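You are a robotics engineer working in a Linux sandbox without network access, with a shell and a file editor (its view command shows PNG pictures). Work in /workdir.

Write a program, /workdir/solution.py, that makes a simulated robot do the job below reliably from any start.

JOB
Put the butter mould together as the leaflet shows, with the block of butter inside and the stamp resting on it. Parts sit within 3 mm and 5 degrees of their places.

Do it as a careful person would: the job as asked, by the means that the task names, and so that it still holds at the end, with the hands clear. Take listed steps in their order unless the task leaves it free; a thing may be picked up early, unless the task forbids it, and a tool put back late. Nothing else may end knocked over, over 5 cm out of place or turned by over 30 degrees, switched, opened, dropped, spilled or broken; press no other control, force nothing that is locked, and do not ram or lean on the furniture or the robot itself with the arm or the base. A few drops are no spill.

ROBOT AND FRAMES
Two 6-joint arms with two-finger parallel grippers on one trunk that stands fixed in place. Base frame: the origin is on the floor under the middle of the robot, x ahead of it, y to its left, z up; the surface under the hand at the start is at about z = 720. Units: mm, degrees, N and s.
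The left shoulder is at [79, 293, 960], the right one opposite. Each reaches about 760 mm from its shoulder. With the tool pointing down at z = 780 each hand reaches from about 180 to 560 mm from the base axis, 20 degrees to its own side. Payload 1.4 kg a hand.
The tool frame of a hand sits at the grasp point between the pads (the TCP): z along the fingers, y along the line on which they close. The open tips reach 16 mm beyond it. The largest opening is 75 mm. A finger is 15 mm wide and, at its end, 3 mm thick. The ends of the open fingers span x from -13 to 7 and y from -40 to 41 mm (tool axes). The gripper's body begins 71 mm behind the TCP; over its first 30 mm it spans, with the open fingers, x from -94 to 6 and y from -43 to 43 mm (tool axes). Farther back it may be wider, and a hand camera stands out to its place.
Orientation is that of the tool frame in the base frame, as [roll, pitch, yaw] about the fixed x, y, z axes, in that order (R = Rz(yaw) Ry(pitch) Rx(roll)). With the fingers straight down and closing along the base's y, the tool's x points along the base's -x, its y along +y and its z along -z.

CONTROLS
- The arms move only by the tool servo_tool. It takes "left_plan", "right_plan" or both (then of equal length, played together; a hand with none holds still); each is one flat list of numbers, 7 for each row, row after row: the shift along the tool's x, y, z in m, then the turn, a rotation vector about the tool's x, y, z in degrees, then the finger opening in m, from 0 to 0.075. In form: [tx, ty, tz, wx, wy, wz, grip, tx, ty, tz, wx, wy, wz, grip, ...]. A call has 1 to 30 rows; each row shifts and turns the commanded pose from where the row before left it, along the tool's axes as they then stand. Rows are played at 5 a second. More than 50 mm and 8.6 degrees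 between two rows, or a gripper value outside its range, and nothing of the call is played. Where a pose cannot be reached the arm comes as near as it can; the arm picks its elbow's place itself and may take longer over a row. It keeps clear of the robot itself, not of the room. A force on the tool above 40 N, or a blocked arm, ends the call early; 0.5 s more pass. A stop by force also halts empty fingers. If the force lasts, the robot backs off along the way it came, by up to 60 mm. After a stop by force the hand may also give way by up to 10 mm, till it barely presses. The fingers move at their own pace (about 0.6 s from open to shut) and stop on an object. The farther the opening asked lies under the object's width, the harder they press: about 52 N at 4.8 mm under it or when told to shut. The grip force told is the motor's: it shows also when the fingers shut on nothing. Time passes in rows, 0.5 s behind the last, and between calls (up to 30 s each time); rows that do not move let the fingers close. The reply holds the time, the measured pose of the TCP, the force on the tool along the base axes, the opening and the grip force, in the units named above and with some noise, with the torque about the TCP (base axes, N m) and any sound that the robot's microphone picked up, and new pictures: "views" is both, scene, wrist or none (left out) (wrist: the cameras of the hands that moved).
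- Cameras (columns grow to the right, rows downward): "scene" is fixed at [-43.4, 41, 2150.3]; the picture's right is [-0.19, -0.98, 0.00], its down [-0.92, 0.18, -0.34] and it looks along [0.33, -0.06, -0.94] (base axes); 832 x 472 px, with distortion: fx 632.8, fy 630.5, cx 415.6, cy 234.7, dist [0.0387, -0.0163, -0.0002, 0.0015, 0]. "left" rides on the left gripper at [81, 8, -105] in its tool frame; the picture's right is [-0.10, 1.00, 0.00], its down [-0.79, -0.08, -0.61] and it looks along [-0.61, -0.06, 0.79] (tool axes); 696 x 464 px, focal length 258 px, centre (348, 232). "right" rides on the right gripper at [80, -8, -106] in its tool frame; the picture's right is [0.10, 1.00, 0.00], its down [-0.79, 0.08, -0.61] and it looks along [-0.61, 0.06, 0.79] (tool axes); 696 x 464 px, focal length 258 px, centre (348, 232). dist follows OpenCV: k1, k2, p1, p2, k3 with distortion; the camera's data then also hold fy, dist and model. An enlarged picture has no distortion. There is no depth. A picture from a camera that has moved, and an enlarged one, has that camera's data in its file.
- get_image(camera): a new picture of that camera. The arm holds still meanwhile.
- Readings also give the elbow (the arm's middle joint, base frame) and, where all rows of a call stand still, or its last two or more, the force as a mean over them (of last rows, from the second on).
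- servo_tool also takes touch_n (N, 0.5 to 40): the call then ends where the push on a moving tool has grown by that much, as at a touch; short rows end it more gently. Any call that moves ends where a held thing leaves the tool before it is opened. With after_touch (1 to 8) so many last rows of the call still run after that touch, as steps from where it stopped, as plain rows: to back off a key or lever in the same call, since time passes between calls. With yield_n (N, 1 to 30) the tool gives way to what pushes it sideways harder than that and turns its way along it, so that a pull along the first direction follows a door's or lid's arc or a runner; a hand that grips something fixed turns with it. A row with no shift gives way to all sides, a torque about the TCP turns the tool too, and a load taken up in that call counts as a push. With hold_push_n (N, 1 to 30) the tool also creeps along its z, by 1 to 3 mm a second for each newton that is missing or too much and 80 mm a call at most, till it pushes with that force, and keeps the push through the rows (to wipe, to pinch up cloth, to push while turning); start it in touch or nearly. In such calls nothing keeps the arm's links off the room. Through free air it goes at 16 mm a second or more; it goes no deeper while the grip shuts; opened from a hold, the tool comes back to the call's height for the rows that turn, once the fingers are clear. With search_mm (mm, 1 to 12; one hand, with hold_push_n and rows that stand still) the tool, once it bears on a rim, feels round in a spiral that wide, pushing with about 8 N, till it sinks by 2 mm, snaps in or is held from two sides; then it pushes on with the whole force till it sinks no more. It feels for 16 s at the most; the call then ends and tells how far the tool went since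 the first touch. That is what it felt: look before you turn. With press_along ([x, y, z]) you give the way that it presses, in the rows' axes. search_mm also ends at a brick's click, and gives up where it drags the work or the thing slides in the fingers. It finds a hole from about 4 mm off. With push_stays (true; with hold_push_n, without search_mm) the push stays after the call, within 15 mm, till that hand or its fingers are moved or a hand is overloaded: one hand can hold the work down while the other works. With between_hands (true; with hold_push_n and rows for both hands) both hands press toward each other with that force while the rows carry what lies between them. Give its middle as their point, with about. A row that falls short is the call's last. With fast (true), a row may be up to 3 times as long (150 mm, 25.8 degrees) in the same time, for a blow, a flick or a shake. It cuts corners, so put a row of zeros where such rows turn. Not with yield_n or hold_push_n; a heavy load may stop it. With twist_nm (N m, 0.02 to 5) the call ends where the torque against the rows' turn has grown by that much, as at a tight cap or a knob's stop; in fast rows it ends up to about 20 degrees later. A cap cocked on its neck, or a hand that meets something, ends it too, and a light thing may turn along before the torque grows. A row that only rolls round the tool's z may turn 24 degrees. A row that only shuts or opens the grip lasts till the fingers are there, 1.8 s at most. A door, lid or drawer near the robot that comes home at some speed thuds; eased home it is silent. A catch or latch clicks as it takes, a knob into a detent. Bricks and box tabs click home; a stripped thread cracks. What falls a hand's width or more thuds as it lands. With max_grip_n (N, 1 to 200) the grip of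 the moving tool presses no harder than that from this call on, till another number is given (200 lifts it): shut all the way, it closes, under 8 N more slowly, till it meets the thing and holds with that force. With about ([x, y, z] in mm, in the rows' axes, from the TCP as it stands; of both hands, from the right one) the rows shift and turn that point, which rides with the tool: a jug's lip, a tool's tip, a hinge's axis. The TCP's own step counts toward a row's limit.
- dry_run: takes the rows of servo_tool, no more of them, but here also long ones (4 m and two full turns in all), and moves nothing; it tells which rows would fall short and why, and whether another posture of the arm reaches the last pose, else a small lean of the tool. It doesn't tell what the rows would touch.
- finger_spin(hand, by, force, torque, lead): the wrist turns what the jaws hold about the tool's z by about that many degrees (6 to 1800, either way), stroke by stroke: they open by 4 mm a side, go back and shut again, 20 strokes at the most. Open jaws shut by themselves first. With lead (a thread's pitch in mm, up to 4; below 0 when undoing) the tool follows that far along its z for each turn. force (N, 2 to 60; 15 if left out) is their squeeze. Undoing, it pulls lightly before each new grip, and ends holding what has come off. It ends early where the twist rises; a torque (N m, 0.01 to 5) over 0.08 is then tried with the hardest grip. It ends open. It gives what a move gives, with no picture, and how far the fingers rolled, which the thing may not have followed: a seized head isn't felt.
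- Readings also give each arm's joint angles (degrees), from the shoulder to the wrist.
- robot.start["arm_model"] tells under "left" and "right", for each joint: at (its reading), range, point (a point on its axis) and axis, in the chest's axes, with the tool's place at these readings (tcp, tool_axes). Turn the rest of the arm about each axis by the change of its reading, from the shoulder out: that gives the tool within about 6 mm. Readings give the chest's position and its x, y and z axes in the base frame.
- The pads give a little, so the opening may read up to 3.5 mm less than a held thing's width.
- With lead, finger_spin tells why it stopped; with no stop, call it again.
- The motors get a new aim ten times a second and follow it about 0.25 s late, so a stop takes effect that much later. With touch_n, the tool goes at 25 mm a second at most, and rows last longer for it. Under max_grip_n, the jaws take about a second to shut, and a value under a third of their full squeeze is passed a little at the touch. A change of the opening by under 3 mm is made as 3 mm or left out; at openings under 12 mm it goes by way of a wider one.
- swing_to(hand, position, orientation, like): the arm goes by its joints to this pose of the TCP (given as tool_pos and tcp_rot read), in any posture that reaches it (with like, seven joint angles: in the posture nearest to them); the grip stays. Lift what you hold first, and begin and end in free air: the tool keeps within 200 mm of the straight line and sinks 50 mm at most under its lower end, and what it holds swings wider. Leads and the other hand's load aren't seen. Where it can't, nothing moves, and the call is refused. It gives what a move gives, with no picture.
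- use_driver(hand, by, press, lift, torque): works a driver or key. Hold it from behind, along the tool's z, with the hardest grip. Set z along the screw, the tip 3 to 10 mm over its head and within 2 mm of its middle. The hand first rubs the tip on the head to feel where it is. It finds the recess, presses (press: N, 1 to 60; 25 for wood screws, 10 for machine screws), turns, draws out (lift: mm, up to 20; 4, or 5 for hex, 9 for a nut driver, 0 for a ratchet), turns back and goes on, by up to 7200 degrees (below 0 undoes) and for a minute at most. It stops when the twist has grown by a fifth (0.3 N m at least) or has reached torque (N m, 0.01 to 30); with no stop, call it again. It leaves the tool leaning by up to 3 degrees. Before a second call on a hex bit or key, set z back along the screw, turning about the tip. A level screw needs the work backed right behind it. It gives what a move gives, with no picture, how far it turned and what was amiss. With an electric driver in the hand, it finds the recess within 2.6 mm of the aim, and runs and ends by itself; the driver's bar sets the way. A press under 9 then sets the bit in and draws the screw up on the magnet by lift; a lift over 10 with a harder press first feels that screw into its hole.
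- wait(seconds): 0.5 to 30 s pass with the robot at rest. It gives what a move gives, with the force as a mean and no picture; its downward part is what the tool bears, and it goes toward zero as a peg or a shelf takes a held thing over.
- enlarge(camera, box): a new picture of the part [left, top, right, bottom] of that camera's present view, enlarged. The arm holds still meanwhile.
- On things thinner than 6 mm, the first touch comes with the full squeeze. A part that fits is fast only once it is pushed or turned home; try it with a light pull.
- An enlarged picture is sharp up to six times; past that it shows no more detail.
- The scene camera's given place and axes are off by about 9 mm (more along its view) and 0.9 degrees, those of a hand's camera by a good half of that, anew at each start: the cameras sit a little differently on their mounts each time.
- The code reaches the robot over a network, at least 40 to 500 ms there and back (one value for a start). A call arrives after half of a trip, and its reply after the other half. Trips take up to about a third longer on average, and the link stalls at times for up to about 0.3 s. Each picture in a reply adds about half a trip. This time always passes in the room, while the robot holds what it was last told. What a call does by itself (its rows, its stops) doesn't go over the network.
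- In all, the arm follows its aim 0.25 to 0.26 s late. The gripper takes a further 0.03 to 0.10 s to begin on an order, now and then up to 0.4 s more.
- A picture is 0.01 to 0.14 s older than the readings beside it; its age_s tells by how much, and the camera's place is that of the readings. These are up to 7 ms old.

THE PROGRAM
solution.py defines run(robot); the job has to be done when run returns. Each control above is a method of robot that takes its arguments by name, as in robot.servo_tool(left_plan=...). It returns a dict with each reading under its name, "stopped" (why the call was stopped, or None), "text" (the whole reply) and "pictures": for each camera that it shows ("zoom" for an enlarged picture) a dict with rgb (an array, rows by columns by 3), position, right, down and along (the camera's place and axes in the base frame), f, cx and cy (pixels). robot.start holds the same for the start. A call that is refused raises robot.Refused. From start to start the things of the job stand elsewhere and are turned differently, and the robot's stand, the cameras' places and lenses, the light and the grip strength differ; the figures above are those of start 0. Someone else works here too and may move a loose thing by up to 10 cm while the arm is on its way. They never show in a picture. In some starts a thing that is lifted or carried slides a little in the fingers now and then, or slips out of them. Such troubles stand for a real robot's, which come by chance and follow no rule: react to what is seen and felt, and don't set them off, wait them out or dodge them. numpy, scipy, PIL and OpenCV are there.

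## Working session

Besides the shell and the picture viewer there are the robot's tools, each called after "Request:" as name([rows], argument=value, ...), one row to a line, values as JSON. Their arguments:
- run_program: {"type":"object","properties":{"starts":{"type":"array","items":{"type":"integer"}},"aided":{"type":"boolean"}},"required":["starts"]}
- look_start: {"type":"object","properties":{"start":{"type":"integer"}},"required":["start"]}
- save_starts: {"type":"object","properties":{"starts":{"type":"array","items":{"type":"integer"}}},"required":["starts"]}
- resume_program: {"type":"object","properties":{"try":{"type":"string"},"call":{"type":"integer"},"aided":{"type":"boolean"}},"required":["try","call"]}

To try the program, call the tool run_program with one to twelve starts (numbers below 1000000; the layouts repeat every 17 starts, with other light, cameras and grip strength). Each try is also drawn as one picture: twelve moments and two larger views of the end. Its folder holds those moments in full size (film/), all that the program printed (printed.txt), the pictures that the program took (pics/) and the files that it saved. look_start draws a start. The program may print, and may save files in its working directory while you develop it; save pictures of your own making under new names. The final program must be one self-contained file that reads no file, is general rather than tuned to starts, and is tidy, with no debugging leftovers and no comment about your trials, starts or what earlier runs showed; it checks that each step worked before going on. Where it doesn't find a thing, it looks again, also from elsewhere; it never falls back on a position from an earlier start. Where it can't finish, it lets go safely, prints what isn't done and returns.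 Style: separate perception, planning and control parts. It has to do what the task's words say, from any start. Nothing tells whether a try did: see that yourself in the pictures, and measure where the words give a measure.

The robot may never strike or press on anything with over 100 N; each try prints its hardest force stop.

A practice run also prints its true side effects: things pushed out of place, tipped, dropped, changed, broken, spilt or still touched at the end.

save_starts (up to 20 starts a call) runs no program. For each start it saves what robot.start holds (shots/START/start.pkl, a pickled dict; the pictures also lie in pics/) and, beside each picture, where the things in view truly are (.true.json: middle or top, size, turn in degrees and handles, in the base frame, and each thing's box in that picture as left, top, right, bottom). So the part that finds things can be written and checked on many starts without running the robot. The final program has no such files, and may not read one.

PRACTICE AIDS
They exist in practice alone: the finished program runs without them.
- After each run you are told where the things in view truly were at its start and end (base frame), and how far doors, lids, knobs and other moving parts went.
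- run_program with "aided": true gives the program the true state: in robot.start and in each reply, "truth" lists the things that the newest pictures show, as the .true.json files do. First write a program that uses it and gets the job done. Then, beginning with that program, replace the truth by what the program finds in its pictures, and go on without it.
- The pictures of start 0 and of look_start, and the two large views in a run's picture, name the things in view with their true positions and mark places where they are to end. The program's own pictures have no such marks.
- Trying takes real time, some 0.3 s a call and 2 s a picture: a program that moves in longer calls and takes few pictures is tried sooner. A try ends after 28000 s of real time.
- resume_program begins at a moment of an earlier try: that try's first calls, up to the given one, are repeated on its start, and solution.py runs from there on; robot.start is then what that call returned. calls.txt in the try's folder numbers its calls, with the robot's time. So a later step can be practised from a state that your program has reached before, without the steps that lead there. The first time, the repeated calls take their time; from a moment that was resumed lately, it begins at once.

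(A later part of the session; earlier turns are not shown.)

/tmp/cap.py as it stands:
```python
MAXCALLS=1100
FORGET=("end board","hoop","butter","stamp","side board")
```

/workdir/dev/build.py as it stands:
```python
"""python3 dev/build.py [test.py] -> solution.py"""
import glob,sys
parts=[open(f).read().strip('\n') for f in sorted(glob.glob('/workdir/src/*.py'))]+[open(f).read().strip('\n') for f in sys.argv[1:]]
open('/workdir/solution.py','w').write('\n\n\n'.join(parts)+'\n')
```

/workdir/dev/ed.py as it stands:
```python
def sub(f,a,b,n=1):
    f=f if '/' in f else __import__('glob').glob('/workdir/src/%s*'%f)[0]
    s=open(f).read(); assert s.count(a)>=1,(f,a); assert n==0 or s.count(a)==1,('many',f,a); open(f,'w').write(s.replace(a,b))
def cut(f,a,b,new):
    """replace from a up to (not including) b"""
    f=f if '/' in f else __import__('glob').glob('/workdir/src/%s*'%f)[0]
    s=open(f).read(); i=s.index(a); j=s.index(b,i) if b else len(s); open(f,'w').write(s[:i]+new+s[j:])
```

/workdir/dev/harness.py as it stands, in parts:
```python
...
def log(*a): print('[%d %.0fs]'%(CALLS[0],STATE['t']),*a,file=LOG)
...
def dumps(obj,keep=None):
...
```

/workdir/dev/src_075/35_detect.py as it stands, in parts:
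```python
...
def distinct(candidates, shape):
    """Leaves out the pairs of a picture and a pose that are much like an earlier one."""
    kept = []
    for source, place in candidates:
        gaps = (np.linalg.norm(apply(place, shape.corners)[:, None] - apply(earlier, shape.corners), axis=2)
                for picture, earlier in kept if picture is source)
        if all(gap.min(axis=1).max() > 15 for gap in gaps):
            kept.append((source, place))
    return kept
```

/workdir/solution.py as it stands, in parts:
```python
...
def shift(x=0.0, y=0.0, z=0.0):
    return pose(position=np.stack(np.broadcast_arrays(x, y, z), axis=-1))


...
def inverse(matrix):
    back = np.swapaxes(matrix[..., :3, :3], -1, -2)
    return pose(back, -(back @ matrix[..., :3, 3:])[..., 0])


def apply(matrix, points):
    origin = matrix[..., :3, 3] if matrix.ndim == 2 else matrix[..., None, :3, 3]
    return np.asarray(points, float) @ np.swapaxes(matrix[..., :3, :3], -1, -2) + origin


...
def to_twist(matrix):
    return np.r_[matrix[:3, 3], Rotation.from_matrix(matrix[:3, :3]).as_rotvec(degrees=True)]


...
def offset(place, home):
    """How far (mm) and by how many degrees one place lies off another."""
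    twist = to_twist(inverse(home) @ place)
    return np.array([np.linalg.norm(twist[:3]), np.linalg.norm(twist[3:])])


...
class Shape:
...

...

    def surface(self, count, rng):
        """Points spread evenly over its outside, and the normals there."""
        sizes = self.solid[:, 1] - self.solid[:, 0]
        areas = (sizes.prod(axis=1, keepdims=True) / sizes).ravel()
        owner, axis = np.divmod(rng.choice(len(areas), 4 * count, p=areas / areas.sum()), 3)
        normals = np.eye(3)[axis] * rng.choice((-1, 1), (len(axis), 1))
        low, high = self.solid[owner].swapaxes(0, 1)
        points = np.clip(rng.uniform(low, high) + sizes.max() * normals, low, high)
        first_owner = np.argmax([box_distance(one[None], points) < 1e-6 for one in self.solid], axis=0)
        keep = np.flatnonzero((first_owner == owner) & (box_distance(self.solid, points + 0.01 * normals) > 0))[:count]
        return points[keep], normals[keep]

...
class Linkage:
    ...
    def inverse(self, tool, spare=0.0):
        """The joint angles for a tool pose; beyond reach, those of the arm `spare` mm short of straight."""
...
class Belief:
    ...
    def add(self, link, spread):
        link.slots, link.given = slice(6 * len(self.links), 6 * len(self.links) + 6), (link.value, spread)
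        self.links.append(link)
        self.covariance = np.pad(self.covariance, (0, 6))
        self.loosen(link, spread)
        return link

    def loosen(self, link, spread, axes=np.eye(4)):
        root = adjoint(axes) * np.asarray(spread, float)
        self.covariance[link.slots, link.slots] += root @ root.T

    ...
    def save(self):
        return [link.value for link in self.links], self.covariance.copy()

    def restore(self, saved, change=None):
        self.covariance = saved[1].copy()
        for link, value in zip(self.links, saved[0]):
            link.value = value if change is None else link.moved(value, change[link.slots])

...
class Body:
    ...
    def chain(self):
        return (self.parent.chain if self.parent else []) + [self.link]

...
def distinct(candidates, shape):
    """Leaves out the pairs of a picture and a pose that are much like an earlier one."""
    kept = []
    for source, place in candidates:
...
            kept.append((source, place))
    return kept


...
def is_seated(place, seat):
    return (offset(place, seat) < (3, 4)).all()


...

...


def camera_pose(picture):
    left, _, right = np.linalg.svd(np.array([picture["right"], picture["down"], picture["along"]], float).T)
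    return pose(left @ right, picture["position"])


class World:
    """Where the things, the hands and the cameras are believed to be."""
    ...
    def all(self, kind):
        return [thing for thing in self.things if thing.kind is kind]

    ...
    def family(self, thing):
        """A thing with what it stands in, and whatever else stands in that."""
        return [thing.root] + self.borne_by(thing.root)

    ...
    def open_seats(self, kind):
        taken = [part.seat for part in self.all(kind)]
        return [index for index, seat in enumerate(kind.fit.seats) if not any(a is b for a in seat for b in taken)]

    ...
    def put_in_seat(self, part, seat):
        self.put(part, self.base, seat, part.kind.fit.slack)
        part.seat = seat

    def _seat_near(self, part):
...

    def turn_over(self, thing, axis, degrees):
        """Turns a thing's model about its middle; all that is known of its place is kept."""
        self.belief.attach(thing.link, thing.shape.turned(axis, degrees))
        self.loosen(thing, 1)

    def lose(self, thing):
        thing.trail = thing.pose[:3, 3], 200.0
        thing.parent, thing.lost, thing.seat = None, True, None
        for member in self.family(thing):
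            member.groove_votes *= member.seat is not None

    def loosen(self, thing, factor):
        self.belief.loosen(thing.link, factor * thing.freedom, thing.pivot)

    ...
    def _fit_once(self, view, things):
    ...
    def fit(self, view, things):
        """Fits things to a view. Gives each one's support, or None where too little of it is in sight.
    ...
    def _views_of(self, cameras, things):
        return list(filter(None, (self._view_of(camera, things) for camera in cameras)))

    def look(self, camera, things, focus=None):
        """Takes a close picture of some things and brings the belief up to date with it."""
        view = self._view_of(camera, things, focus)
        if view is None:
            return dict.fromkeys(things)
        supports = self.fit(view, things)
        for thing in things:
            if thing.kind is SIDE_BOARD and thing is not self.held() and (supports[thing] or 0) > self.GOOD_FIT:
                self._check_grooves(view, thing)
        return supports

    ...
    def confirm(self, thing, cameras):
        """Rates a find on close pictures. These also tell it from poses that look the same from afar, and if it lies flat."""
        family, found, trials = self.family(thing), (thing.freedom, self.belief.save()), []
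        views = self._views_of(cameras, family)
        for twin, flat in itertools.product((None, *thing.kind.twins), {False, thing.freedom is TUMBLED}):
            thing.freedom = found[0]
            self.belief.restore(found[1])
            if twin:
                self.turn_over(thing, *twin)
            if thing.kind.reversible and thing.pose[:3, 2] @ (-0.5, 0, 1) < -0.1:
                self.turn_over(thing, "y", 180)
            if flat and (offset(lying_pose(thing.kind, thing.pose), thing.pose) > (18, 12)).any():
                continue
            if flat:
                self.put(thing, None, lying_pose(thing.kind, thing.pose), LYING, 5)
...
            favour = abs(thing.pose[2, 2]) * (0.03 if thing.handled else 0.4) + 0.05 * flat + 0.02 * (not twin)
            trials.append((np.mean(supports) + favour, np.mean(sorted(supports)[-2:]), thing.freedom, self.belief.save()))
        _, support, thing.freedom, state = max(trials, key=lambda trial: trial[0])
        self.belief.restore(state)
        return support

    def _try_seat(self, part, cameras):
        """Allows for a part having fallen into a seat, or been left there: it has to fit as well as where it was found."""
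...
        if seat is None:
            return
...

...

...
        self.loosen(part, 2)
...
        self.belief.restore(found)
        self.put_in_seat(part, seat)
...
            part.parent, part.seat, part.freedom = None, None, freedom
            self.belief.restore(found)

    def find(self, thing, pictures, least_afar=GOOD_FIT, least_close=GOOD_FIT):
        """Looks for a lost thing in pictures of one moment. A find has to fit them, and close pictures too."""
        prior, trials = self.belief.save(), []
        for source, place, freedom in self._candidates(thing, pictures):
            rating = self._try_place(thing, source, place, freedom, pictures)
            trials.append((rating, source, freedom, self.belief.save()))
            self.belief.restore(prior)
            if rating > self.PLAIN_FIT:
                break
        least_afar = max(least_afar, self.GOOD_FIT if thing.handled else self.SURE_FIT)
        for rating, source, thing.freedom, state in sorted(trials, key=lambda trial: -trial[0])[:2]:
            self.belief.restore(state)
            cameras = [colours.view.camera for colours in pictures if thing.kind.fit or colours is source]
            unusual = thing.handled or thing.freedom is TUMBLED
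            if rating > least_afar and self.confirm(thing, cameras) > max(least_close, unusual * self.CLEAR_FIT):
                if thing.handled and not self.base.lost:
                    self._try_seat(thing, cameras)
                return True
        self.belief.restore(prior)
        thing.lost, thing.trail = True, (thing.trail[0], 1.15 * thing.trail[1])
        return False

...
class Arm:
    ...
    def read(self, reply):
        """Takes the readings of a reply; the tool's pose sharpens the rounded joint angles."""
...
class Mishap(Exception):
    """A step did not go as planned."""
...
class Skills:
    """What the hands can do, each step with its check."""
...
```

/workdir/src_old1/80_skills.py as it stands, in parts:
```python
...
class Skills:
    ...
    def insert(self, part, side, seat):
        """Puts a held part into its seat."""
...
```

```bash
cd /workdir && for d in runs/076_*; do echo $d; grep -h "TRYSEAT\|FINAL\|Traceback" $d/log.txt | sed 's/  */ /g' | cut -c1-200; done
```

```text
runs/076_start1
[46 73s] TRYSEAT side board not near [ 228.3 -207.5 34.1 32.1 137.5 87.1]
[93 172s] TRYSEAT side board True found [-0.3 0.1 0. -0. -0. -0.1] free 0.97 [-0.1 0.1 0.1 -0. -0. -0.1] seat 0.98 [-0.1 0. -0.1] off [87. 86.]
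[164 343s] TRYSEAT side board True found [ 0.5 0.1 0.2 0. -0. -0. ] free 0.99 [ 0.5 0.3 0.2 0. 0. -0.1] seat 0.99 [ 0.4 0.3 -0.1] off [83. 89.]
[213 434s] TRYSEAT end board True found [ 6.7 -4.7 1. -3.4 0.2 -0.9] free 0.83 [ 6.2 -1.4 1.4 1.2 0.5 0.3] seat 0.96 [ 0.4 -0.2 -0.2] off [72. 90.]
[273 554s] TRYSEAT end board True found [ 0.8 -1.4 0.2 -0.8 -0.1 -1.2] free 0.98 [ 1.1 -1. 0.3 -0.5 -0.2 -1.5] seat 0.97 [ 1. -1.3 -0.8] off [67. 93.]
[331 677s] TRYSEAT hoop True found [-0.6 -0.6 0.2 -0.1 0.1 -0.3] free 0.96 [-0.7 -0.7 0.1 0. -0. -0.3] seat 0.96 [-0.7 -0.6 -0.3] off [95. 92.]
[384 778s] TRYSEAT butter True found [ 0.2 2.7 -0. -0. -0. 0.1] free 0.98 [ 0.3 0.2 0. 0. -0. -0.1] seat 0.98 [-0. -0. 0.1] off [79. 57.]
[445 902s] TRYSEAT stamp True found [-0.2 0.5 1.8 -0.9 -0.2 0.1] free 0.99 [ 0.2 0.5 1.8 -0.7 -0. 0.1] seat 0.82 [-0. 0.7 -0. ] off [ 99. 100.]
[449 902s] FINAL S[ 1.4 34. 767. ]0 S[ 0.7 -33.1 767. ]180 E[ 53.2 1.3 772. ]0 E[-51. 1.6 772. ]0 H[ 1.1 0.9 794. ]0 Bu[ 0. 0. 765.]0 St[ 1.1 0.9 817. ]180
runs/076_start15
[74 139s] TRYSEAT side board True found [ 0.6 0.1 0.1 0. -0. 0.1] free 0.96 [ 0.6 -0. 0.2 0. -0. 0. ] seat 0.96 [ 0.5 -0. -0. ] off [95. 95.]
[125 250s] TRYSEAT side board True found [ 0.1 -0. 0. 0. -0. -0.2] free 0.98 [-0.1 0.1 0.1 0. -0. -0.1] seat 0.98 [-0.1 0.1 -0.1] off [96. 97.]
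[199 414s] TRYSEAT end board True found [-0.8 -0.6 0. -0. 0. -1.3] free 0.91 [-0.9 -0.4 0.1 -0. 0. -1.1] seat 0.91 [ 0.3 -0.2 -0. ] off [60. 86.]
[248 527s] TRYSEAT end board True found [ 0.2 -0.1 0.2 -0.3 0.1 -0.5] free 0.91 [ 0.6 0.4 0.1 0.2 -0.2 -0.1] seat 0.92 [ 0.3 0. -0.2] off [90. 90.]
[305 664s] TRYSEAT hoop True found [-0.9 0.7 -0. -0. -0. -0.1] free 0.93 [-0.6 0.3 -0.1 0. -0. -0.1] seat 0.94 [-0.6 0.4 -0. ] off [84. 89.]
[404 855s] TRYSEAT butter True found [ 0.2 -1.6 0.6 -4.4 -1.8 1.5] free 0.55 [ 1.1 -2.2 -0.6 -4.3 -0.9 -0. ] seat 0.92 [-1.7 0.6 0.2] off [84. 65.]
[456 973s] TRYSEAT stamp True found [-0.2 -0.4 0.6 5.7 1.1 -2.6] free 0.96 [-0.7 -0.3 1.9 -1.4 -0.2 -0.1] seat 0.93 [-0.2 -0.9 -0.3] off [87. 59.]
[460 973s] FINAL S[ 0.6 -33.1 767. ]180 S[ 1.6 33.2 767. ]0 E[-51.1 0.5 772. ]180 E[ 53.3 -0.4 772. ]180 H[ 1.4 -0.4 794. ]180 Bu[ 2.7 -0.7 765. ]180 St[ 0.5 -0.9 817. ]180
runs/076_start16
[72 116s] TRYSEAT side board True found [ 0.6 -0.2 -0.2 0.1 -0. -0.1] free 0.97 [ 0.6 -0.6 0.1 -0.4 -0. -0.2] seat 0.97 [ 0.5 -0.1 -0.2] off [95. 97.]
[129 232s] TRYSEAT side board True found [-0.5 -0.5 0.1 0. -0. 0.1] free 0.98 [-0.5 -0.3 0.1 0. -0. 0. ] seat 0.98 [-0.4 -0.3 0. ] off [97. 96.]
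[197 371s] TRYSEAT end board not near [-44.4 -29.6 50.4 -70.1 62.5 63.1]
[257 488s] TRYSEAT end board True found [-0.3 -0.3 0.1 -0. -0. 0.6] free 0.95 [ 0.1 -0.4 0.2 0. -0. 0.7] seat 0.86 [ 0.1 -0.1 0.1] off [87. 90.]
[285 541s] TRYSEAT end board True found [ 0.1 -0.5 0. -0. 0. 1.6] free 0.93 [ 0.3 -0.5 0.1 0. 0. 1.6] seat 0.89 [-0.1 -0.3 0.3] off [88. 89.]
[333 637s] TRYSEAT hoop True found [ 2.5 -0.5 -0. 0. -0. 0.8] free 0.91 [ 1.1 1.2 -0.1 0.1 -0.1 0.2] seat 0.91 [1.1 1.1 0.2] off [73. 91.]
[396 733s] TRYSEAT butter True found [ 3.1 21.3 23.9 83.7 0.1 0. ] free 0.86 [ 3.5 20.6 23.6 88.2 0.1 -0.1] seat 0.96 [-0. 0.5 -0.2] off [84. 92.]
[459 838s] TRYSEAT stamp True found [-0.2 2.1 2.9 0.9 0.7 0.4] free 0.94 [ 0. 0.3 2.1 -0.1 -0.1 0.4] seat 0.94 [-0. 0.4 0.3] off [90. 94.]
[463 838s] FINAL S[ -0.8 -33.6 767. ]180 S[ -1.4 33.5 767. ]0 E[ 51.5 -0. 772. ]0 E[-53.2 -0.9 772. ]180 H[ -1.4 0.4 794. ]0 Bu[ -1. 1.7 765. ]0 St[ -0.5 0.9 817. ]180
runs/076_start3
[77 118s] TRYSEAT side board True found [ 1. 0.3 -0.1 -0.2 0.1 -0.1] free 0.95 [ 0.7 0.5 0.1 0.1 0. -0.1] seat 0.95 [ 0.6 0.2 -0. ] off [93. 94.]
[128 214s] TRYSEAT side board True found [-0.2 -0.8 0.1 0. -0. 0.1] free 0.99 [-0.1 -0.5 0.2 0. -0. 0.1] seat 0.99 [-0.1 -0.2 0.1] off [97. 97.]
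[182 300s] TRYSEAT end board True found [-0.8 0.2 -0.1 0. 0. 0.7] free 0.89 [-0.3 0.3 -0.1 0. 0. 0.6] seat 0.85 [-0.1 0.1 0.1] off [86. 80.]
[245 434s] TRYSEAT end board True found [-0.1 -0. 0. 0. 0. 1.3] free 0.93 [ 0.1 -0.1 0.1 0. 0. 1.4] seat 0.93 [ 0. -0. 0.] off [83. 81.]
[288 514s] TRYSEAT hoop True found [-0.1 -0.8 -0. 0. -0. -0.7] free 1.00 [-0.5 -0.1 -0.1 0. 0. -0.8] seat 1.00 [-0.4 -0.1 -0.6] off [ 95. 100.]
[314 559s] TRYSEAT butter not near [ 16.1 403. -1.4 -0.4 -0.9 -124.7]
[374 652s] TRYSEAT butter True found [ 4.8 -4.9 0.5 -8.2 -5.5 8.8] free 0.73 [ 3.2 -2.4 2.8 -4. -1.7 6.3] seat 0.85 [ 0.4 -1.3 1.2] off [92. 37.]
[425 748s] TRYSEAT stamp True found [-0.2 0.1 2.1 -1.3 0. 0.3] free 0.92 [-0.4 -0.5 2.1 -0.6 0.2 0.1] seat 1.00 [-0.4 -0.5 0. ] off [92. 59.]
[429 748s] FINAL S[ 0.8 34.4 767. ]0 S[ 0.1 -33.2 767. ]180 E[ 52.3 0.4 772. ]0 E[-51.5 0.7 772. ]0 H[ 1. 0.1 794. ]0 Bu[ 1. 0.1 765. ]1 St[ 0.9 1.1 817. ]0
runs/076_start4
[69 114s] TRYSEAT side board True found [-0. 0.2 -0.1 -0. 0. -0.3] free 0.97 [-0.1 0.2 -0. 0. 0. -0.3] seat 0.97 [-0.1 0.1 -0.3] off [97. 97.]
[124 223s] TRYSEAT side board True found [ 0.1 -0.7 0.1 0. 0. 0.1] free 0.97 [ 0.1 -0.6 0.1 0. -0. -0. ] seat 0.96 [ 0.1 -0.5 -0. ] off [94. 95.]
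[173 321s] TRYSEAT end board not near [-56.6 29.3 52. 68.7 -63.9 64.1]
[310 623s] TRYSEAT end board not near [38.5 -2. 22.4 3.4 4. 89.7]
[460 935s] TRYSEAT hoop True found [ 1.3 2.9 -0. -0. 0. -0.4] free 0.98 [ 0.8 -0. -0.2 -0.1 -0. -0.6] seat 0.97 [ 0.7 -0. -0.4] off [84. 97.]
[482 970s] TRYSEAT butter not near [ 53. -293.3 -1.7 0.1 1.1 -119.3]
[549 1086s] TRYSEAT butter True found [-3.3 0.7 2.1 0. 0.1 -0.1] free 0.82 [-3.6 -1.5 2.5 1.5 2.4 0.5] seat 0.98 [-1.4 -0.3 0.1] off [81. 31.]
[596 1178s] TRYSEAT stamp True found [ 1.3 2.9 1.3 0.2 0.1 -0.1] free 0.91 [ 0.5 1.3 2.3 -0.5 0.4 -0.5] seat 0.89 [ 0.6 0.6 -0. ] off [98. 64.]
[600 1178s] FINAL S[ 0.4 33.4 767. ]0 S[ 0.8 -34.2 767. ]180 E[-50.5 -0. 772. ]180 E[ 53.5 0.4 772. ]0 H[ 1. 0.1 794. ]180 Bu[ 2.1 -0.7 765. ]180 St[ 0.1 -1. 817. ]180
runs/076_start5
[64 90s] TRYSEAT side board True found [ 0.2 0.1 -0.1 -0. 0. 0.1] free 0.91 [ 0.1 0.2 -0. 0. 0. 0.2] seat 0.91 [-0. 0.2 0.2] off [88. 90.]
[107 172s] TRYSEAT side board True found [-0.8 -0.8 0. 0. -0. 0.1] free 0.97 [-0.7 -0.4 0.1 0. -0. 0.1] seat 0.97 [-0.6 -0.2 0.1] off [96. 95.]
[149 242s] TRYSEAT end board not near [-64. 30.2 52.1 78.6 -50.2 50.9]
[199 328s] TRYSEAT end board True found [ 0.3 -5.5 -0.2 -2.4 1.8 1.9] free 0.89 [-1.3 -3.9 -0.3 -3.9 -0.1 -0.2] seat 0.94 [ 0.2 -0. 0. ] off [83. 85.]
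[205 328s] TRYSEAT end board True found [-0. 0.3 0.1 0. -0. 0.1] free 0.93 [-0.1 0.3 0.1 -0. -0. 0.2] seat 0.88 [-0.1 0.1 -0. ] off [84. 86.]
[243 418s] TRYSEAT hoop True found [ 1. 0. -0. -0. 0. -0.3] free 0.98 [ 1. -0.5 -0.2 -0. -0. -0.5] seat 0.98 [ 1. -0.5 -0.4] off [ 71. 100.]
[295 491s] TRYSEAT butter True found [-0.7 0.4 -0. 0. -0. -0.2] free 0.98 [-0.8 0.1 0. -0. -0. -0.3] seat 0.99 [-0.7 -0. -0.2] off [86. 44.]
[348 578s] TRYSEAT stamp True found [0.7 0.5 0.1 0. 0. 0. ] free 0.64 [ 1.6 1.2 0.3 0. 0. -0.2] seat 0.99 [-0.1 0.6 -0.2] off [99. 99.]
[352 578s] FINAL S[ 0.8 33.4 767. ]0 S[ 0.2 -33.5 767. ]180 E[-51.6 1. 772. ]0 E[ 52.9 0.8 772. ]0 H[ -0. 0. 794.]0 Bu[ 1. -0.2 765. ]180 St[ 1. -0.2 817. ]0
```

```bash
cd /workdir && python3 - <<'E'
import sys; sys.path.insert(0,'dev')
from ed import *
sub('20','''    def surface(self, count, rng):''','''    def mismatch(self, place, other_place):
        """How far its corners in one pose lie, at the most, from the nearest of its corners in another."""
        gaps = apply(place, self.corners)[:, None] - apply(other_place, self.corners)
        return np.linalg.norm(gaps, axis=2).min(axis=1).max()

    def surface(self, count, rng):''')
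cut('35','        gaps = (np.linalg.norm(apply(place, shape.corners)[:, None]','            kept.append((source, place))','''        if all(shape.mismatch(place, earlier) > 15 for picture, earlier in kept if picture is source):
''')
cut('40','    def _seat_near(self, part):','    def turn_over(','''    def _seat_near(self, part):
        """The open seat in or near which a part lies; None if there is none."""
        place = inverse(self.base.pose) @ part.pose
        seats = [seat for index in self.open_seats(part.kind) for seat in part.kind.fit.seats[index]
                 if part.shape.mismatch(place, seat) < 20]
        return min(seats, key=lambda seat: offset(place, seat)[1], default=None)

''')
cut('40','    def _supports(self, thing, things, views):','    def look(self','')
sub('40','''            supports = self._supports(thing, family, views)
''','''            supports = in_sight(self.fit(view, family)[thing] for view in views)
''')
sub('40','''def camera_pose(picture):''','''def in_sight(supports):
    """A thing's supports in those views that show it; one of 0 if none does."""
    return [support for support in supports if support is not None] or [0]


def camera_pose(picture):''')
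cut('40','    def _try_seat(self, part, cameras):','    def find(self','''    def _try_seat(self, part, cameras):
        """Allows for a part having fallen into a seat, or been left there: it has to fit as well as where it was found."""
        seat, mould = self._seat_near(part), self.family(self.base)
        if seat is None:
            return
        views = self._views_of(cameras, mould + [part])

        def support():
            return np.mean(in_sight(self._fit_once(view, mould + [part])[part] for view in views))

        for view in views:
            self.belief.loosen(view.chain[-1], (1, 1, 1, 0.2, 0.2, 0.2))
            self.fit(view, mould)
        self.loosen(part, 2)
        freedom, found = part.freedom, self.belief.save()
        least, there = max(support() - 0.08, self.SURE_FIT), is_seated(inverse(self.base.pose) @ part.pose, seat)
        self.belief.restore(found)
        self.put_in_seat(part, seat)
        if support() < least and not there:
            part.parent, part.seat, part.freedom = None, None, freedom
            self.belief.restore(found)

''')
E
cat > dev/t_seat.py <<'E'
# Practice only: forgets each part once after it was let go in the mould, to exercise finding it there.
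FORGOT=set(); _cs=Skills._check_seated
def cs(s,part,side,seat):
    if id(part) in FORGOT or part.name not in FORGET: return _cs(s,part,side,seat)
    FORGOT.add(id(part)); s.world.lose(part); log('TEST forget',part.name); raise Mishap('test '+part.name)
Skills._check_seated=cs
_ts=World._try_seat; _fo=World._fit_once; _vo=World._views_of
def ts(w,part,cameras):
    seat=w._seat_near(part); rec=[]; V=[]
    rel=lambda:to_twist(inverse(seat)@inverse(w.base.pose)@part.pose)
    if seat is None: log('TRYSEAT',part.name,'not near',to_twist(inverse(w.base.pose)@part.pose)); return
    r0=rel()
    def fo(s,view,things):
        r=_fo(s,view,things)
        if part in things: rec.append(r[part])
        return r
    def vo(s,c,t):
        V.extend(_vo(s,c,t)); open('seat_%03d.pkl'%CALLS[0],'wb').write(dumps((s,part,V,STATE['truth']),[v.image for v in V])); return V
    World._fit_once,World._views_of=fo,vo
    try: _ts(w,part,cameras)
    finally: World._fit_once,World._views_of=_fo,_vo
    ok=part.seat is not None; wrong=[]
    if ok:
        st=w.belief.save()
        for dz in (4,-4):
            w.put_in_seat(part,shift(z=dz)@seat); wrong.append(np.mean(in_sight(_fo(w,v,w.family(w.base))[part] for v in V))); w.belief.restore(st)
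        part.seat=seat
    log('TRYSEAT',part.name,ok,'found',r0,'free %.2f seat %.2f'%(np.mean(in_sight(rec[:len(V)])),np.mean(in_sight(rec[len(V):]))),'off %s'%np.round(100*np.array(wrong)))
World._try_seat=ts
E
printf 'MAXCALLS=1100\nFORGET=("end board","hoop","butter","stamp","side board")\n' > /tmp/cap.py; python3 dev/build.py dev/harness.py dev/t_seat.py /tmp/cap.py; python3 -c "import ast;ast.parse(open('/workdir/solution.py').read())"
```

```text
(no output)
```

Request:
run_program(starts=[1,5,16,3,4,15], aided=true)

```text
start 1: the program ran to its end; ended at 717 s after 374 calls; force stops 0; side effects: none; picture: runs/077_start1/film.png
truly, at the start (base frame, mm): butter mould base middle [340.0, 32.0, 731.0], turned -87.0 degrees; grooved side board middle [612.0, 238.0, 763.0], turned -113.0 degrees; dark end board middle [392.0, 238.0, 758.0], turned -106.0 degrees; grooved side board middle [539.0, 269.0, 763.0], turned -113.0 degrees; dark end board middle [409.0, 296.0, 758.0], turned -106.0 degrees; mould hoop middle [683.0, -251.0, 728.0], turned -101.0 degrees; block of cold butter middle [550.0, -99.0, 753.0], turned 169.0 degrees; butter stamp middle [563.0, -417.0, 749.0], turned -105.0 degrees; short board rack middle [400.0, 267.0, 732.0], turned -16.0 degrees; long board rack middle [576.0, 254.0, 732.0], turned -113.0 degrees; butter slab middle [505.0, -96.0, 725.0], turned -104.0 degrees
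truly, at the end (base frame, mm): butter mould base middle [340.0, 32.0, 731.0], turned -86.0 degrees; grooved side board middle [373.0, 35.0, 767.0], turned -86.0 degrees; dark end board middle [343.0, -20.0, 772.0], turned -87.0 degrees; grooved side board middle [306.0, 31.0, 767.0], turned 94.0 degrees; dark end board middle [336.0, 85.0, 772.0], turned -86.0 degrees; mould hoop middle [340.0, 32.0, 794.0], turned -86.0 degrees; butter stamp middle [340.0, 32.0, 817.0], turned -86.0 degrees; short board rack middle [401.0, 267.0, 732.0], turned -17.0 degrees; long board rack middle [577.0, 254.0, 732.0], turned -114.0 degrees
Planning anew: the side board lies otherwise than thought
Planning anew: test side board
Planning anew: test side board
Planning anew: test end board
Planning anew: test end board
Planning anew: test hoop
Planning anew: test butter
Planning anew: test stamp
The mould is put together.

start 5: the program ran to its end; ended at 779 s after 438 calls; force stops 0; side effects: none; picture: runs/077_start5/film.png
truly, at the start (base frame, mm): butter mould base middle [434.0, 125.0, 731.0], turned -170.0 degrees; grooved side board middle [540.0, 369.0, 763.0], turned -62.0 degrees; dark end board middle [358.0, 270.0, 758.0], turned -90.0 degrees; grooved side board middle [470.0, 331.0, 763.0], turned -62.0 degrees; dark end board middle [358.0, 330.0, 758.0], turned -90.0 degrees; mould hoop middle [562.0, -239.0, 728.0], turned 94.0 degrees; block of cold butter middle [492.0, -31.0, 743.0], turned -79.0 degrees; butter stamp middle [400.0, -344.0, 749.0], turned 103.0 degrees; short board rack middle [358.0, 300.0, 732.0], turned 0.0 degrees; butter slab middle [381.0, -191.0, 725.0], turned -85.0 degrees; long board rack middle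 [505.0, 350.0, 732.0], turned -62.0 degrees
truly, at the end (base frame, mm): butter mould base middle [434.0, 125.0, 731.0], turned -170.0 degrees; grooved side board middle [439.0, 92.0, 767.0], turned -170.0 degrees; dark end board middle [484.0, 133.0, 772.0], turned -170.0 degrees; grooved side board middle [427.0, 158.0, 767.0], turned 10.0 degrees; dark end board middle [382.0, 115.0, 772.0], turned -170.0 degrees; mould hoop middle [434.0, 125.0, 794.0], turned -170.0 degrees; butter stamp middle [434.0, 124.0, 817.0], turned -170.0 degrees; short board rack middle [358.0, 300.0, 732.0], turned 0.0 degrees; long board rack middle [504.0, 350.0, 732.0], turned -62.0 degrees; butter slab middle [381.0, -191.0, 725.0], turned -85.0 degrees
Planning anew: test side board
Planning anew: test side board
Planning anew: test end board
Planning anew: test end board
Planning anew: the end board lies otherwise than thought
Planning anew: the end board is not where it was
Planning anew: the end board lies otherwise than thought
Planning anew: the end board is not where it was
Planning anew: test hoop
Planning anew: test butter
Planning anew: test stamp
The mould is put together.

start 16: the program ran to its end; ended at 828 s after 460 calls; force stops 0; side effects: none; picture: runs/077_start16/film.png
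truly, at the start (base frame, mm): butter mould base middle [493.0, -63.0, 731.0], turned -30.0 degrees; grooved side board middle [589.0, 154.0, 763.0], turned -111.0 degrees; dark end board middle [410.0, 160.0, 758.0], turned -74.0 degrees; grooved side board middle [514.0, 183.0, 763.0], turned -111.0 degrees; dark end board middle [394.0, 218.0, 758.0], turned -74.0 degrees; mould hoop middle [674.0, -479.0, 728.0], turned -130.0 degrees; block of cold butter middle [475.0, -350.0, 750.0], turned -94.0 degrees; butter stamp middle [346.0, -473.0, 749.0], turned 97.0 degrees; short board rack middle [402.0, 189.0, 732.0], turned 16.0 degrees; butter slab middle [407.0, -323.0, 725.0], turned -83.0 degrees; long board rack middle [551.0, 168.0, 732.0], turned -111.0 degrees
truly, at the end (base frame, mm): butter mould base middle [489.0, -62.0, 731.0], turned -30.0 degrees; grooved side board middle [472.0, -91.0, 767.0], turned 150.0 degrees; dark end board middle [534.0, -88.0, 772.0], turned -30.0 degrees; grooved side board middle [505.0, -33.0, 767.0], turned -30.0 degrees; dark end board middle [443.0, -36.0, 772.0], turned -30.0 degrees; mould hoop middle [488.0, -61.0, 794.0], turned -30.0 degrees; block of cold butter middle [487.0, -61.0, 765.0], turned -30.0 degrees; butter stamp middle [490.0, -62.0, 817.0], turned 150.0 degrees; butter slab middle [407.0, -323.0, 725.0], turned -83.0 degrees; short board rack middle [401.0, 192.0, 732.0], turned 16.0 degrees; long board rack middle [555.0, 167.0, 732.0], turned -111.0 degrees
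Planning anew: the side board lies otherwise than thought
Planning anew: test side board
Planning anew: test side board
Planning anew: test end board
Planning anew: test end board
Planning anew: test hoop
Planning anew: test butter
Planning anew: the stamp left the fingers
Planning anew: test stamp
The mould is put together.

start 3: the program ran to its end; ended at 821 s after 461 calls; force stops 0; side effects: none; picture: runs/077_start3/film.png
truly, at the start (base frame, mm): butter mould base middle [487.0, 50.0, 731.0], turned 173.0 degrees; grooved side board middle [614.0, 312.0, 763.0], turned -104.0 degrees; dark end board middle [384.0, 261.0, 758.0], turned -100.0 degrees; grooved side board middle [537.0, 331.0, 763.0], turned -104.0 degrees; dark end board middle [395.0, 320.0, 758.0], turned -100.0 degrees; mould hoop middle [621.0, -243.0, 728.0], turned 79.0 degrees; block of cold butter middle [367.0, -486.0, 743.0], turned -145.0 degrees; butter stamp middle [561.0, -468.0, 749.0], turned 97.0 degrees; short board rack middle [390.0, 291.0, 732.0], turned -10.0 degrees; long board rack middle [575.0, 321.0, 732.0], turned -104.0 degrees; butter slab middle [376.0, -220.0, 725.0], turned -88.0 degrees
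truly, at the end (base frame, mm): butter mould base middle [487.0, 50.0, 731.0], turned 173.0 degrees; grooved side board middle [483.0, 17.0, 767.0], turned 173.0 degrees; dark end board middle [435.0, 56.0, 772.0], turned 173.0 degrees; grooved side board middle [491.0, 84.0, 767.0], turned -7.0 degrees; dark end board middle [538.0, 44.0, 772.0], turned 173.0 degrees; mould hoop middle [486.0, 50.0, 794.0], turned 173.0 degrees; butter stamp middle [486.0, 51.0, 817.0], turned 173.0 degrees; short board rack middle [390.0, 292.0, 732.0], turned -11.0 degrees; butter slab middle [376.0, -220.0, 725.0], turned -88.0 degrees; long board rack middle [577.0, 321.0, 732.0], turned -104.0 degrees
Planning anew: the side board lies otherwise than thought
Planning anew: test side board
Planning anew: test side board
Planning anew: test end board
Planning anew: test end board
Planning anew: the hoop has moved
Planning anew: test hoop
Planning anew: the right arm was stopped: stopped in row 9 (right hand): the held thing left the tool; the commanded pose is now the measured one
Planning anew: the butter left the fingers
Planning anew: test butter
Planning anew: test stamp
The mould is put together.

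start 4: the program ran to its end; ended at 768 s after 406 calls; force stops 0; side effects: none; picture: runs/077_start4/film.png
truly, at the start (base frame, mm): butter mould base middle [485.0, 19.0, 731.0], turned 172.0 degrees; grooved side board middle [608.0, 262.0, 763.0], turned -100.0 degrees; dark end board middle [397.0, 165.0, 758.0], turned -58.0 degrees; grooved side board middle [530.0, 276.0, 763.0], turned -100.0 degrees; dark end board middle [366.0, 216.0, 758.0], turned -58.0 degrees; mould hoop middle [553.0, -147.0, 728.0], turned -2.0 degrees; block of cold butter middle [488.0, -282.0, 743.0], turned 58.0 degrees; butter stamp middle [404.0, -434.0, 749.0], turned -43.0 degrees; butter slab middle [397.0, -194.0, 725.0], turned -89.0 degrees; short board rack middle [382.0, 190.0, 732.0], turned 32.0 degrees; long board rack middle [569.0, 269.0, 732.0], turned -100.0 degrees
truly, at the end (base frame, mm): butter mould base middle [484.0, 19.0, 731.0], turned 172.0 degrees; grooved side board middle [479.0, -14.0, 767.0], turned 172.0 degrees; dark end board middle [536.0, 12.0, 772.0], turned -8.0 degrees; grooved side board middle [489.0, 52.0, 767.0], turned -8.0 degrees; dark end board middle [433.0, 25.0, 772.0], turned 172.0 degrees; mould hoop middle [484.0, 19.0, 794.0], turned -8.0 degrees; butter stamp middle [485.0, 19.0, 817.0], turned -8.0 degrees; butter slab middle [397.0, -194.0, 725.0], turned -89.0 degrees; short board rack middle [382.0, 190.0, 732.0], turned 32.0 degrees; long board rack middle [574.0, 268.0, 732.0], turned -100.0 degrees
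Planning anew: the side board lies otherwise than thought
Planning anew: test side board
Planning anew: test side board
Planning anew: test end board
Planning anew: test end board
Planning anew: the hoop is not where it was
Planning anew: the hoop left the fingers
Planning anew: test hoop
Planning anew: test butter
Planning anew: test stamp
The mould is put together.

start 15: the program ran to its end; ended at 899 s after 416 calls; force stops 0; side effects: none; picture: runs/077_start15/film.png
truly, at the start (base frame, mm): butter mould base middle [498.0, -54.0, 731.0], turned 150.0 degrees; grooved side board middle [554.0, 213.0, 763.0], turned -85.0 degrees; dark end board middle [392.0, 172.0, 758.0], turned -62.0 degrees; grooved side board middle [474.0, 206.0, 763.0], turned -85.0 degrees; dark end board middle [363.0, 225.0, 758.0], turned -62.0 degrees; mould hoop middle [614.0, -381.0, 728.0], turned -151.0 degrees; block of cold butter middle [439.0, -275.0, 750.0], turned 71.0 degrees; butter stamp middle [432.0, -431.0, 749.0], turned -18.0 degrees; short board rack middle [377.0, 198.0, 732.0], turned 28.0 degrees; long board rack middle [514.0, 210.0, 732.0], turned -85.0 degrees; butter slab middle [370.0, -298.0, 725.0], turned -86.0 degrees
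truly, at the end (base frame, mm): butter mould base middle [497.0, -53.0, 731.0], turned 150.0 degrees; grooved side board middle [514.0, -24.0, 767.0], turned -30.0 degrees; dark end board middle [541.0, -79.0, 772.0], turned -30.0 degrees; grooved side board middle [480.0, -82.0, 767.0], turned 150.0 degrees; dark end board middle [451.0, -27.0, 772.0], turned -30.0 degrees; mould hoop middle [497.0, -53.0, 794.0], turned -30.0 degrees; butter stamp middle [498.0, -52.0, 817.0], turned -30.0 degrees; butter slab middle [370.0, -298.0, 725.0], turned -86.0 degrees; short board rack middle [377.0, 201.0, 732.0], turned 29.0 degrees; long board rack middle [510.0, 209.0, 732.0], turned -85.0 degrees
Planning anew: test side board
Planning anew: test side board
Planning anew: test end board
Planning anew: test end board
Planning anew: test hoop
Planning anew: the butter is not where it was
Planning anew: test butter
Planning anew: test stamp
The mould is put together.
```

```bash
cd /workdir && for d in runs/077_*; do echo $d; grep -h "TRYSEAT\|FINAL\|Traceback" $d/log.txt | sed 's/  */ /g; s/TRYSEAT //' | cut -c1-170; done
```

```text
runs/077_start1
[68 114s] side board True found [ 0.3 -0.1 0.1 0. 0. 0.1] free 0.98 seat 0.97 off [57. 61.]
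[131 234s] side board True found [-0.6 0.1 0.1 -0. -0. 0.2] free 0.98 seat 0.98 off [63. 75.]
[189 341s] end board True found [-30.5 3.7 29.9 1. 90. -1. ] free 0.61 seat 0.93 off [48. 41.]
[235 434s] end board True found [1. 3.4 0.4 0.7 0.3 0.1] free 0.97 seat 0.92 off [55. 44.]
[281 530s] hoop True found [ 0.7 -0.8 -0. -0.2 -0.1 -0.3] free 0.98 seat 0.97 off [42. 38.]
[326 612s] butter True found [ 0.6 -0.2 -0.1 0.1 0. -0.6] free 0.98 seat 0.92 off [66. 52.]
[370 696s] stamp True found [-0.5 0.4 2.1 -0.5 0.1 -0.1] free 0.97 seat 0.96 off [99. 38.]
[374 696s] FINAL S[ -0.7 33.1 767. ]0 S[ -1.4 -34. 767. ]180 E[ 52.1 -0.6 772. ]-1 E[-53.1 -0.3 772. ]0 H[ 0. 0. 794.]0 Bu[ -0.1 -1. 765. ]-1 St[ 0. 0. 817.]0
runs/077_start15
[62 110s] side board True found [ 0.3 -0.1 0. -0.1 -0. 0.1] free 0.96 seat 0.96 off [66. 67.]
[128 256s] side board True found [ 0.2 -0.1 0.1 0. -0. 0.2] free 0.98 seat 0.98 off [68. 62.]
[181 373s] end board True found [-0.6 -0. 0.1 -0. -0. -0. ] free 0.96 seat 0.90 off [58. 51.]
[240 506s] end board True found [-0.6 0. 0.1 0. 0. 0.1] free 0.93 seat 0.92 off [67. 67.]
[289 621s] hoop True found [ 2. -0.6 -0. 0. 0. 0.1] free 0.90 seat 0.90 off [81. 92.]
[366 775s] butter True found [ 2.5 0.5 2.1 1.8 0.1 -0. ] free 0.71 seat 1.00 off [49. 45.]
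[412 871s] stamp True found [ 0.8 1. 0. -0. -0. -0.8] free 0.54 seat 0.92 off [92. 43.]
[416 871s] FINAL S[ -0.2 -33.6 767. ]180 S[ 0.2 33.6 767. ]0 E[-51.1 0.5 772. ]180 E[ 52.8 0.5 772. ]180 H[ 0. 0. 794.]180 Bu[ 0. 0. 765.]180 St[ -0.4 -1.4 817. ]180
runs/077_start16
[74 116s] side board True found [-0.2 -0. -0. 0. -0. -0.2] free 0.98 seat 0.98 off [64. 60.]
[140 246s] side board True found [-0.2 -0.1 0. 0. -0. 0.1] free 0.99 seat 0.99 off [68. 63.]
[202 354s] end board True found [ 1.2 -0.5 0. 0. 0. 0.4] free 0.87 seat 0.81 off [45. 37.]
[265 476s] end board True found [-29. -1. 30. -0.1 90. 0.1] free 0.57 seat 0.84 off [62. 66.]
[313 568s] hoop True found [ 0.9 0.3 -0. -0. 0. 0.4] free 0.91 seat 0.92 off [79. 87.]
[375 665s] butter True found [ 1.6 -3.1 1.2 -5.7 0.1 -0.3] free 0.67 seat 1.00 off [74. 33.]
[401 713s] stamp not near [-83.2 429. 0.7 -0.1 -0. 128.6]
[456 807s] stamp True found [-1.5 -0.7 1.8 1.2 0.2 -0.3] free 0.94 seat 0.96 off [86. 42.]
[460 807s] FINAL S[ -0.2 -33.6 767. ]180 S[ -0.6 33.1 767. ]0 E[ 52. -0. 772.]0 E[-52.8 -0.5 772. ]0 H[ -1.4 0.4 794. ]0 Bu[ -2.2 -0.1 765. ]0 St[ 0.9 0.5 817. ]180
runs/077_start3
[73 108s] side board True found [ 0.4 0.5 -0.1 -0. 0. -0.1] free 0.96 seat 0.95 off [61. 65.]
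[142 231s] side board True found [-0.1 -0.4 0.1 0. -0. 0.2] free 0.99 seat 0.99 off [58. 57.]
[197 327s] end board True found [ 0.3 0.2 0. -0. 0. 0.8] free 0.91 seat 0.89 off [47. 35.]
[254 441s] end board True found [ 0.3 0.1 0. -0. -0. 0.7] free 0.94 seat 0.92 off [54. 43.]
[328 585s] hoop True found [ 0.1 0.3 -0. 0. -0. -0.3] free 1.00 seat 0.99 off [ 82. 100.]
[349 621s] butter not near [ 58.5 544.6 -1. 0.5 -0. 41.9]
[409 715s] butter True found [-1.1 -3.4 4.1 -6.3 0.1 -0.3] free 0.58 seat 0.99 off [41. 39.]
[457 801s] stamp True found [-1.3 0.9 -0.7 0.5 -0.7 -0.5] free 0.96 seat 0.97 off [99. 25.]
[461 801s] FINAL S[ -0.1 33.2 767. ]0 S[ 0.2 -34.2 767. ]180 E[ 52.3 0.4 772. ]0 E[-51.4 -0.3 772. ]0 H[ 1. 0.1 794. ]0 Bu[ 2. 0.2 765. ]0 St[ 1.1 -0.9 817. ]0
runs/077_start4
[68 109s] side board True found [-0.1 0. -0.1 -0. -0. -0.2] free 0.98 seat 0.98 off [69. 59.]
[115 201s] side board True found [-0.7 -0.7 0. 0. -0. 0. ] free 0.97 seat 0.98 off [68. 72.]
[164 292s] end board True found [ 0.7 0.7 0. 0. -0. 0.2] free 0.85 seat 0.86 off [54. 39.]
[218 404s] end board True found [ 1.1 -14.4 3.1 -5.2 0.2 -1. ] free 0.86 seat 0.96 off [59. 53.]
[256 480s] hoop not near [ 157.1 -190.3 -0.5 -0.3 -0. -176.8]
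[296 560s] hoop True found [ 1.3 -0.1 -0. -0. 0. -0.3] free 0.98 seat 0.98 off [86. 97.]
[350 645s] butter True found [ 1.7 -3. 1.4 -2.5 -1.1 1.7] free 0.91 seat 0.86 off [29. 16.]
[402 745s] stamp True found [ 1.4 0.6 0.1 0. 0. -0.3] free 0.31 seat 0.96 off [99. 45.]
[406 745s] FINAL S[ 0.4 33.4 767. ]0 S[ -0.4 -33.4 767. ]180 E[-52.5 -0.3 772. ]180 E[ 51.3 1.2 772. ]0 H[ 0. 0. 794.]180 Bu[ 0. 0. 765.]181 St[ -1. -0.1 817. ]180
runs/077_start5
[58 77s] side board True found [ 0.7 0.4 -0.2 -0. 0. -0. ] free 0.90 seat 0.90 off [61. 56.]
[105 163s] side board True found [-0.7 -1.1 0. 0. -0. 0.1] free 0.98 seat 0.97 off [56. 67.]
[165 263s] end board True found [ 0.8 -0.3 -0. 0. -0. 1.2] free 0.94 seat 0.92 off [49. 35.]
[217 361s] end board not near [ 22.2 3.9 22.7 -25.1 29.7 -77.2]
[238 408s] end board not near [ 8.7 -3. 36.6 45.3 55. 57.1]
[290 516s] end board True found [ 0.3 -0.1 0. 0. -0. -0. ] free 0.93 seat 0.92 off [50. 36.]
[331 601s] hoop True found [ 0.8 0.1 -0. -0. 0. -0.5] free 0.98 seat 0.98 off [72. 99.]
[384 670s] butter True found [ 0.5 1.1 0. -0. -0. 0. ] free 1.00 seat 1.00 off [54. 46.]
[434 758s] stamp True found [-0.2 2.3 3.3 2. 0.5 0.5] free 0.63 seat 0.98 off [94. 49.]
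[438 758s] FINAL S[ 0.8 33.4 767. ]0 S[ 1.2 -33.7 767. ]180 E[-50.6 0.8 772. ]0 E[ 52.9 0.8 772. ]0 H[ -0. 0. 794.]0 Bu[ -0.2 -1. 765. ]180 St[ 0.2 1. 817. ]0
```

```bash
cd /workdir && python3 dev/build.py && python3 dev/lint.py; wc -l solution.py; diff solution.py dev/fallback_075.py | head -200
```

```text
once: []
edges_from unused {'eye'}
attrs never read set()
fields never read set()
lines 2658 longest 133
['print(f"Planning anew: {mishap}")', 'print(f"While withdrawing: {mishap}")', 'print("Not in place: " + ", ".join(undone) if undone else "The mould is put together.")']
2658 solution.py
95a96,99
> def tilt(matrix):
>     return math.degrees(math.acos(np.clip(matrix[2, 2], -1, 1)))
> 
> 
162,166d165
<     def mismatch(self, place, other_place):
<         """How far its corners in one pose lie, at the most, from the nearest of its corners in another."""
<         gaps = apply(place, self.corners)[:, None] - apply(other_place, self.corners)
<         return np.linalg.norm(gaps, axis=2).min(axis=1).max()
< 
812c811
<     for reach in (None, 5, 3, 2, 1.5):
---
>     for stage, reach in enumerate((None, 5, 3, 2, 1.5)):
1057c1056,1058
<         if all(shape.mismatch(place, earlier) > 15 for picture, earlier in kept if picture is source):
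---
>         gaps = (np.linalg.norm(apply(place, shape.corners)[:, None] - apply(earlier, shape.corners), axis=2)
>                 for picture, earlier in kept if picture is source)
>         if all(gap.min(axis=1).max() > 15 for gap in gaps):
1147,1151d1147
< def in_sight(supports):
<     """A thing's supports in those views that show it; one of 0 if none does."""
<     return [support for support in supports if support is not None] or [0]
< 
< 
1243,1248c1239,1244
<     def _seat_near(self, part):
<         """The open seat in or near which a part lies; None if there is none."""
<         place = inverse(self.base.pose) @ part.pose
<         seats = [seat for index in self.open_seats(part.kind) for seat in part.kind.fit.seats[index]
<                  if part.shape.mismatch(place, seat) < 20]
<         return min(seats, key=lambda seat: offset(place, seat)[1], default=None)
---
>     def _note_if_seated(self, thing):
>         """Allows for a part that has fallen, or was left, in a seat."""
>         for index in self.open_seats(thing.kind) if thing.handled and not self.base.lost else ():
>             for seat in thing.kind.fit.seats[index]:
>                 if is_seated(inverse(self.base.pose) @ thing.pose, seat):
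>                     self.put_in_seat(thing, seat)
1357,1359d1352
<     def _views_of(self, cameras, things):
<         return list(filter(None, (self._view_of(camera, things) for camera in cameras)))
< 
1443c1436
<         views = self._views_of(cameras, family)
---
>         views = list(filter(None, (self._view_of(camera, family) for camera in cameras)))
1455c1448
<             supports = in_sight(self.fit(view, family)[thing] for view in views)
---
>             supports = [share for share in (self.fit(view, family)[thing] for view in views) if share is not None] or [0]
1462,1483d1454
<     def _try_seat(self, part, cameras):
<         """Allows for a part having fallen into a seat, or been left there: it has to fit as well as where it was found."""
<         seat, mould = self._seat_near(part), self.family(self.base)
<         if seat is None:
<             return
<         views = self._views_of(cameras, mould + [part])
< 
<         def support():
<             return np.mean(in_sight(self._fit_once(view, mould + [part])[part] for view in views))
< 
<         for view in views:
<             self.belief.loosen(view.chain[-1], (1, 1, 1, 0.2, 0.2, 0.2))
<             self.fit(view, mould)
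<         self.loosen(part, 2)
<         freedom, found = part.freedom, self.belief.save()
<         least, there = max(support() - 0.08, self.SURE_FIT), is_seated(inverse(self.base.pose) @ part.pose, seat)
<         self.belief.restore(found)
<         self.put_in_seat(part, seat)
<         if support() < least and not there:
<             part.parent, part.seat, part.freedom = None, None, freedom
<             self.belief.restore(found)
< 
1499,1500c1470
<                 if thing.handled and not self.base.lost:
<                     self._try_seat(thing, cameras)
---
>                 self._note_if_seated(thing)
```

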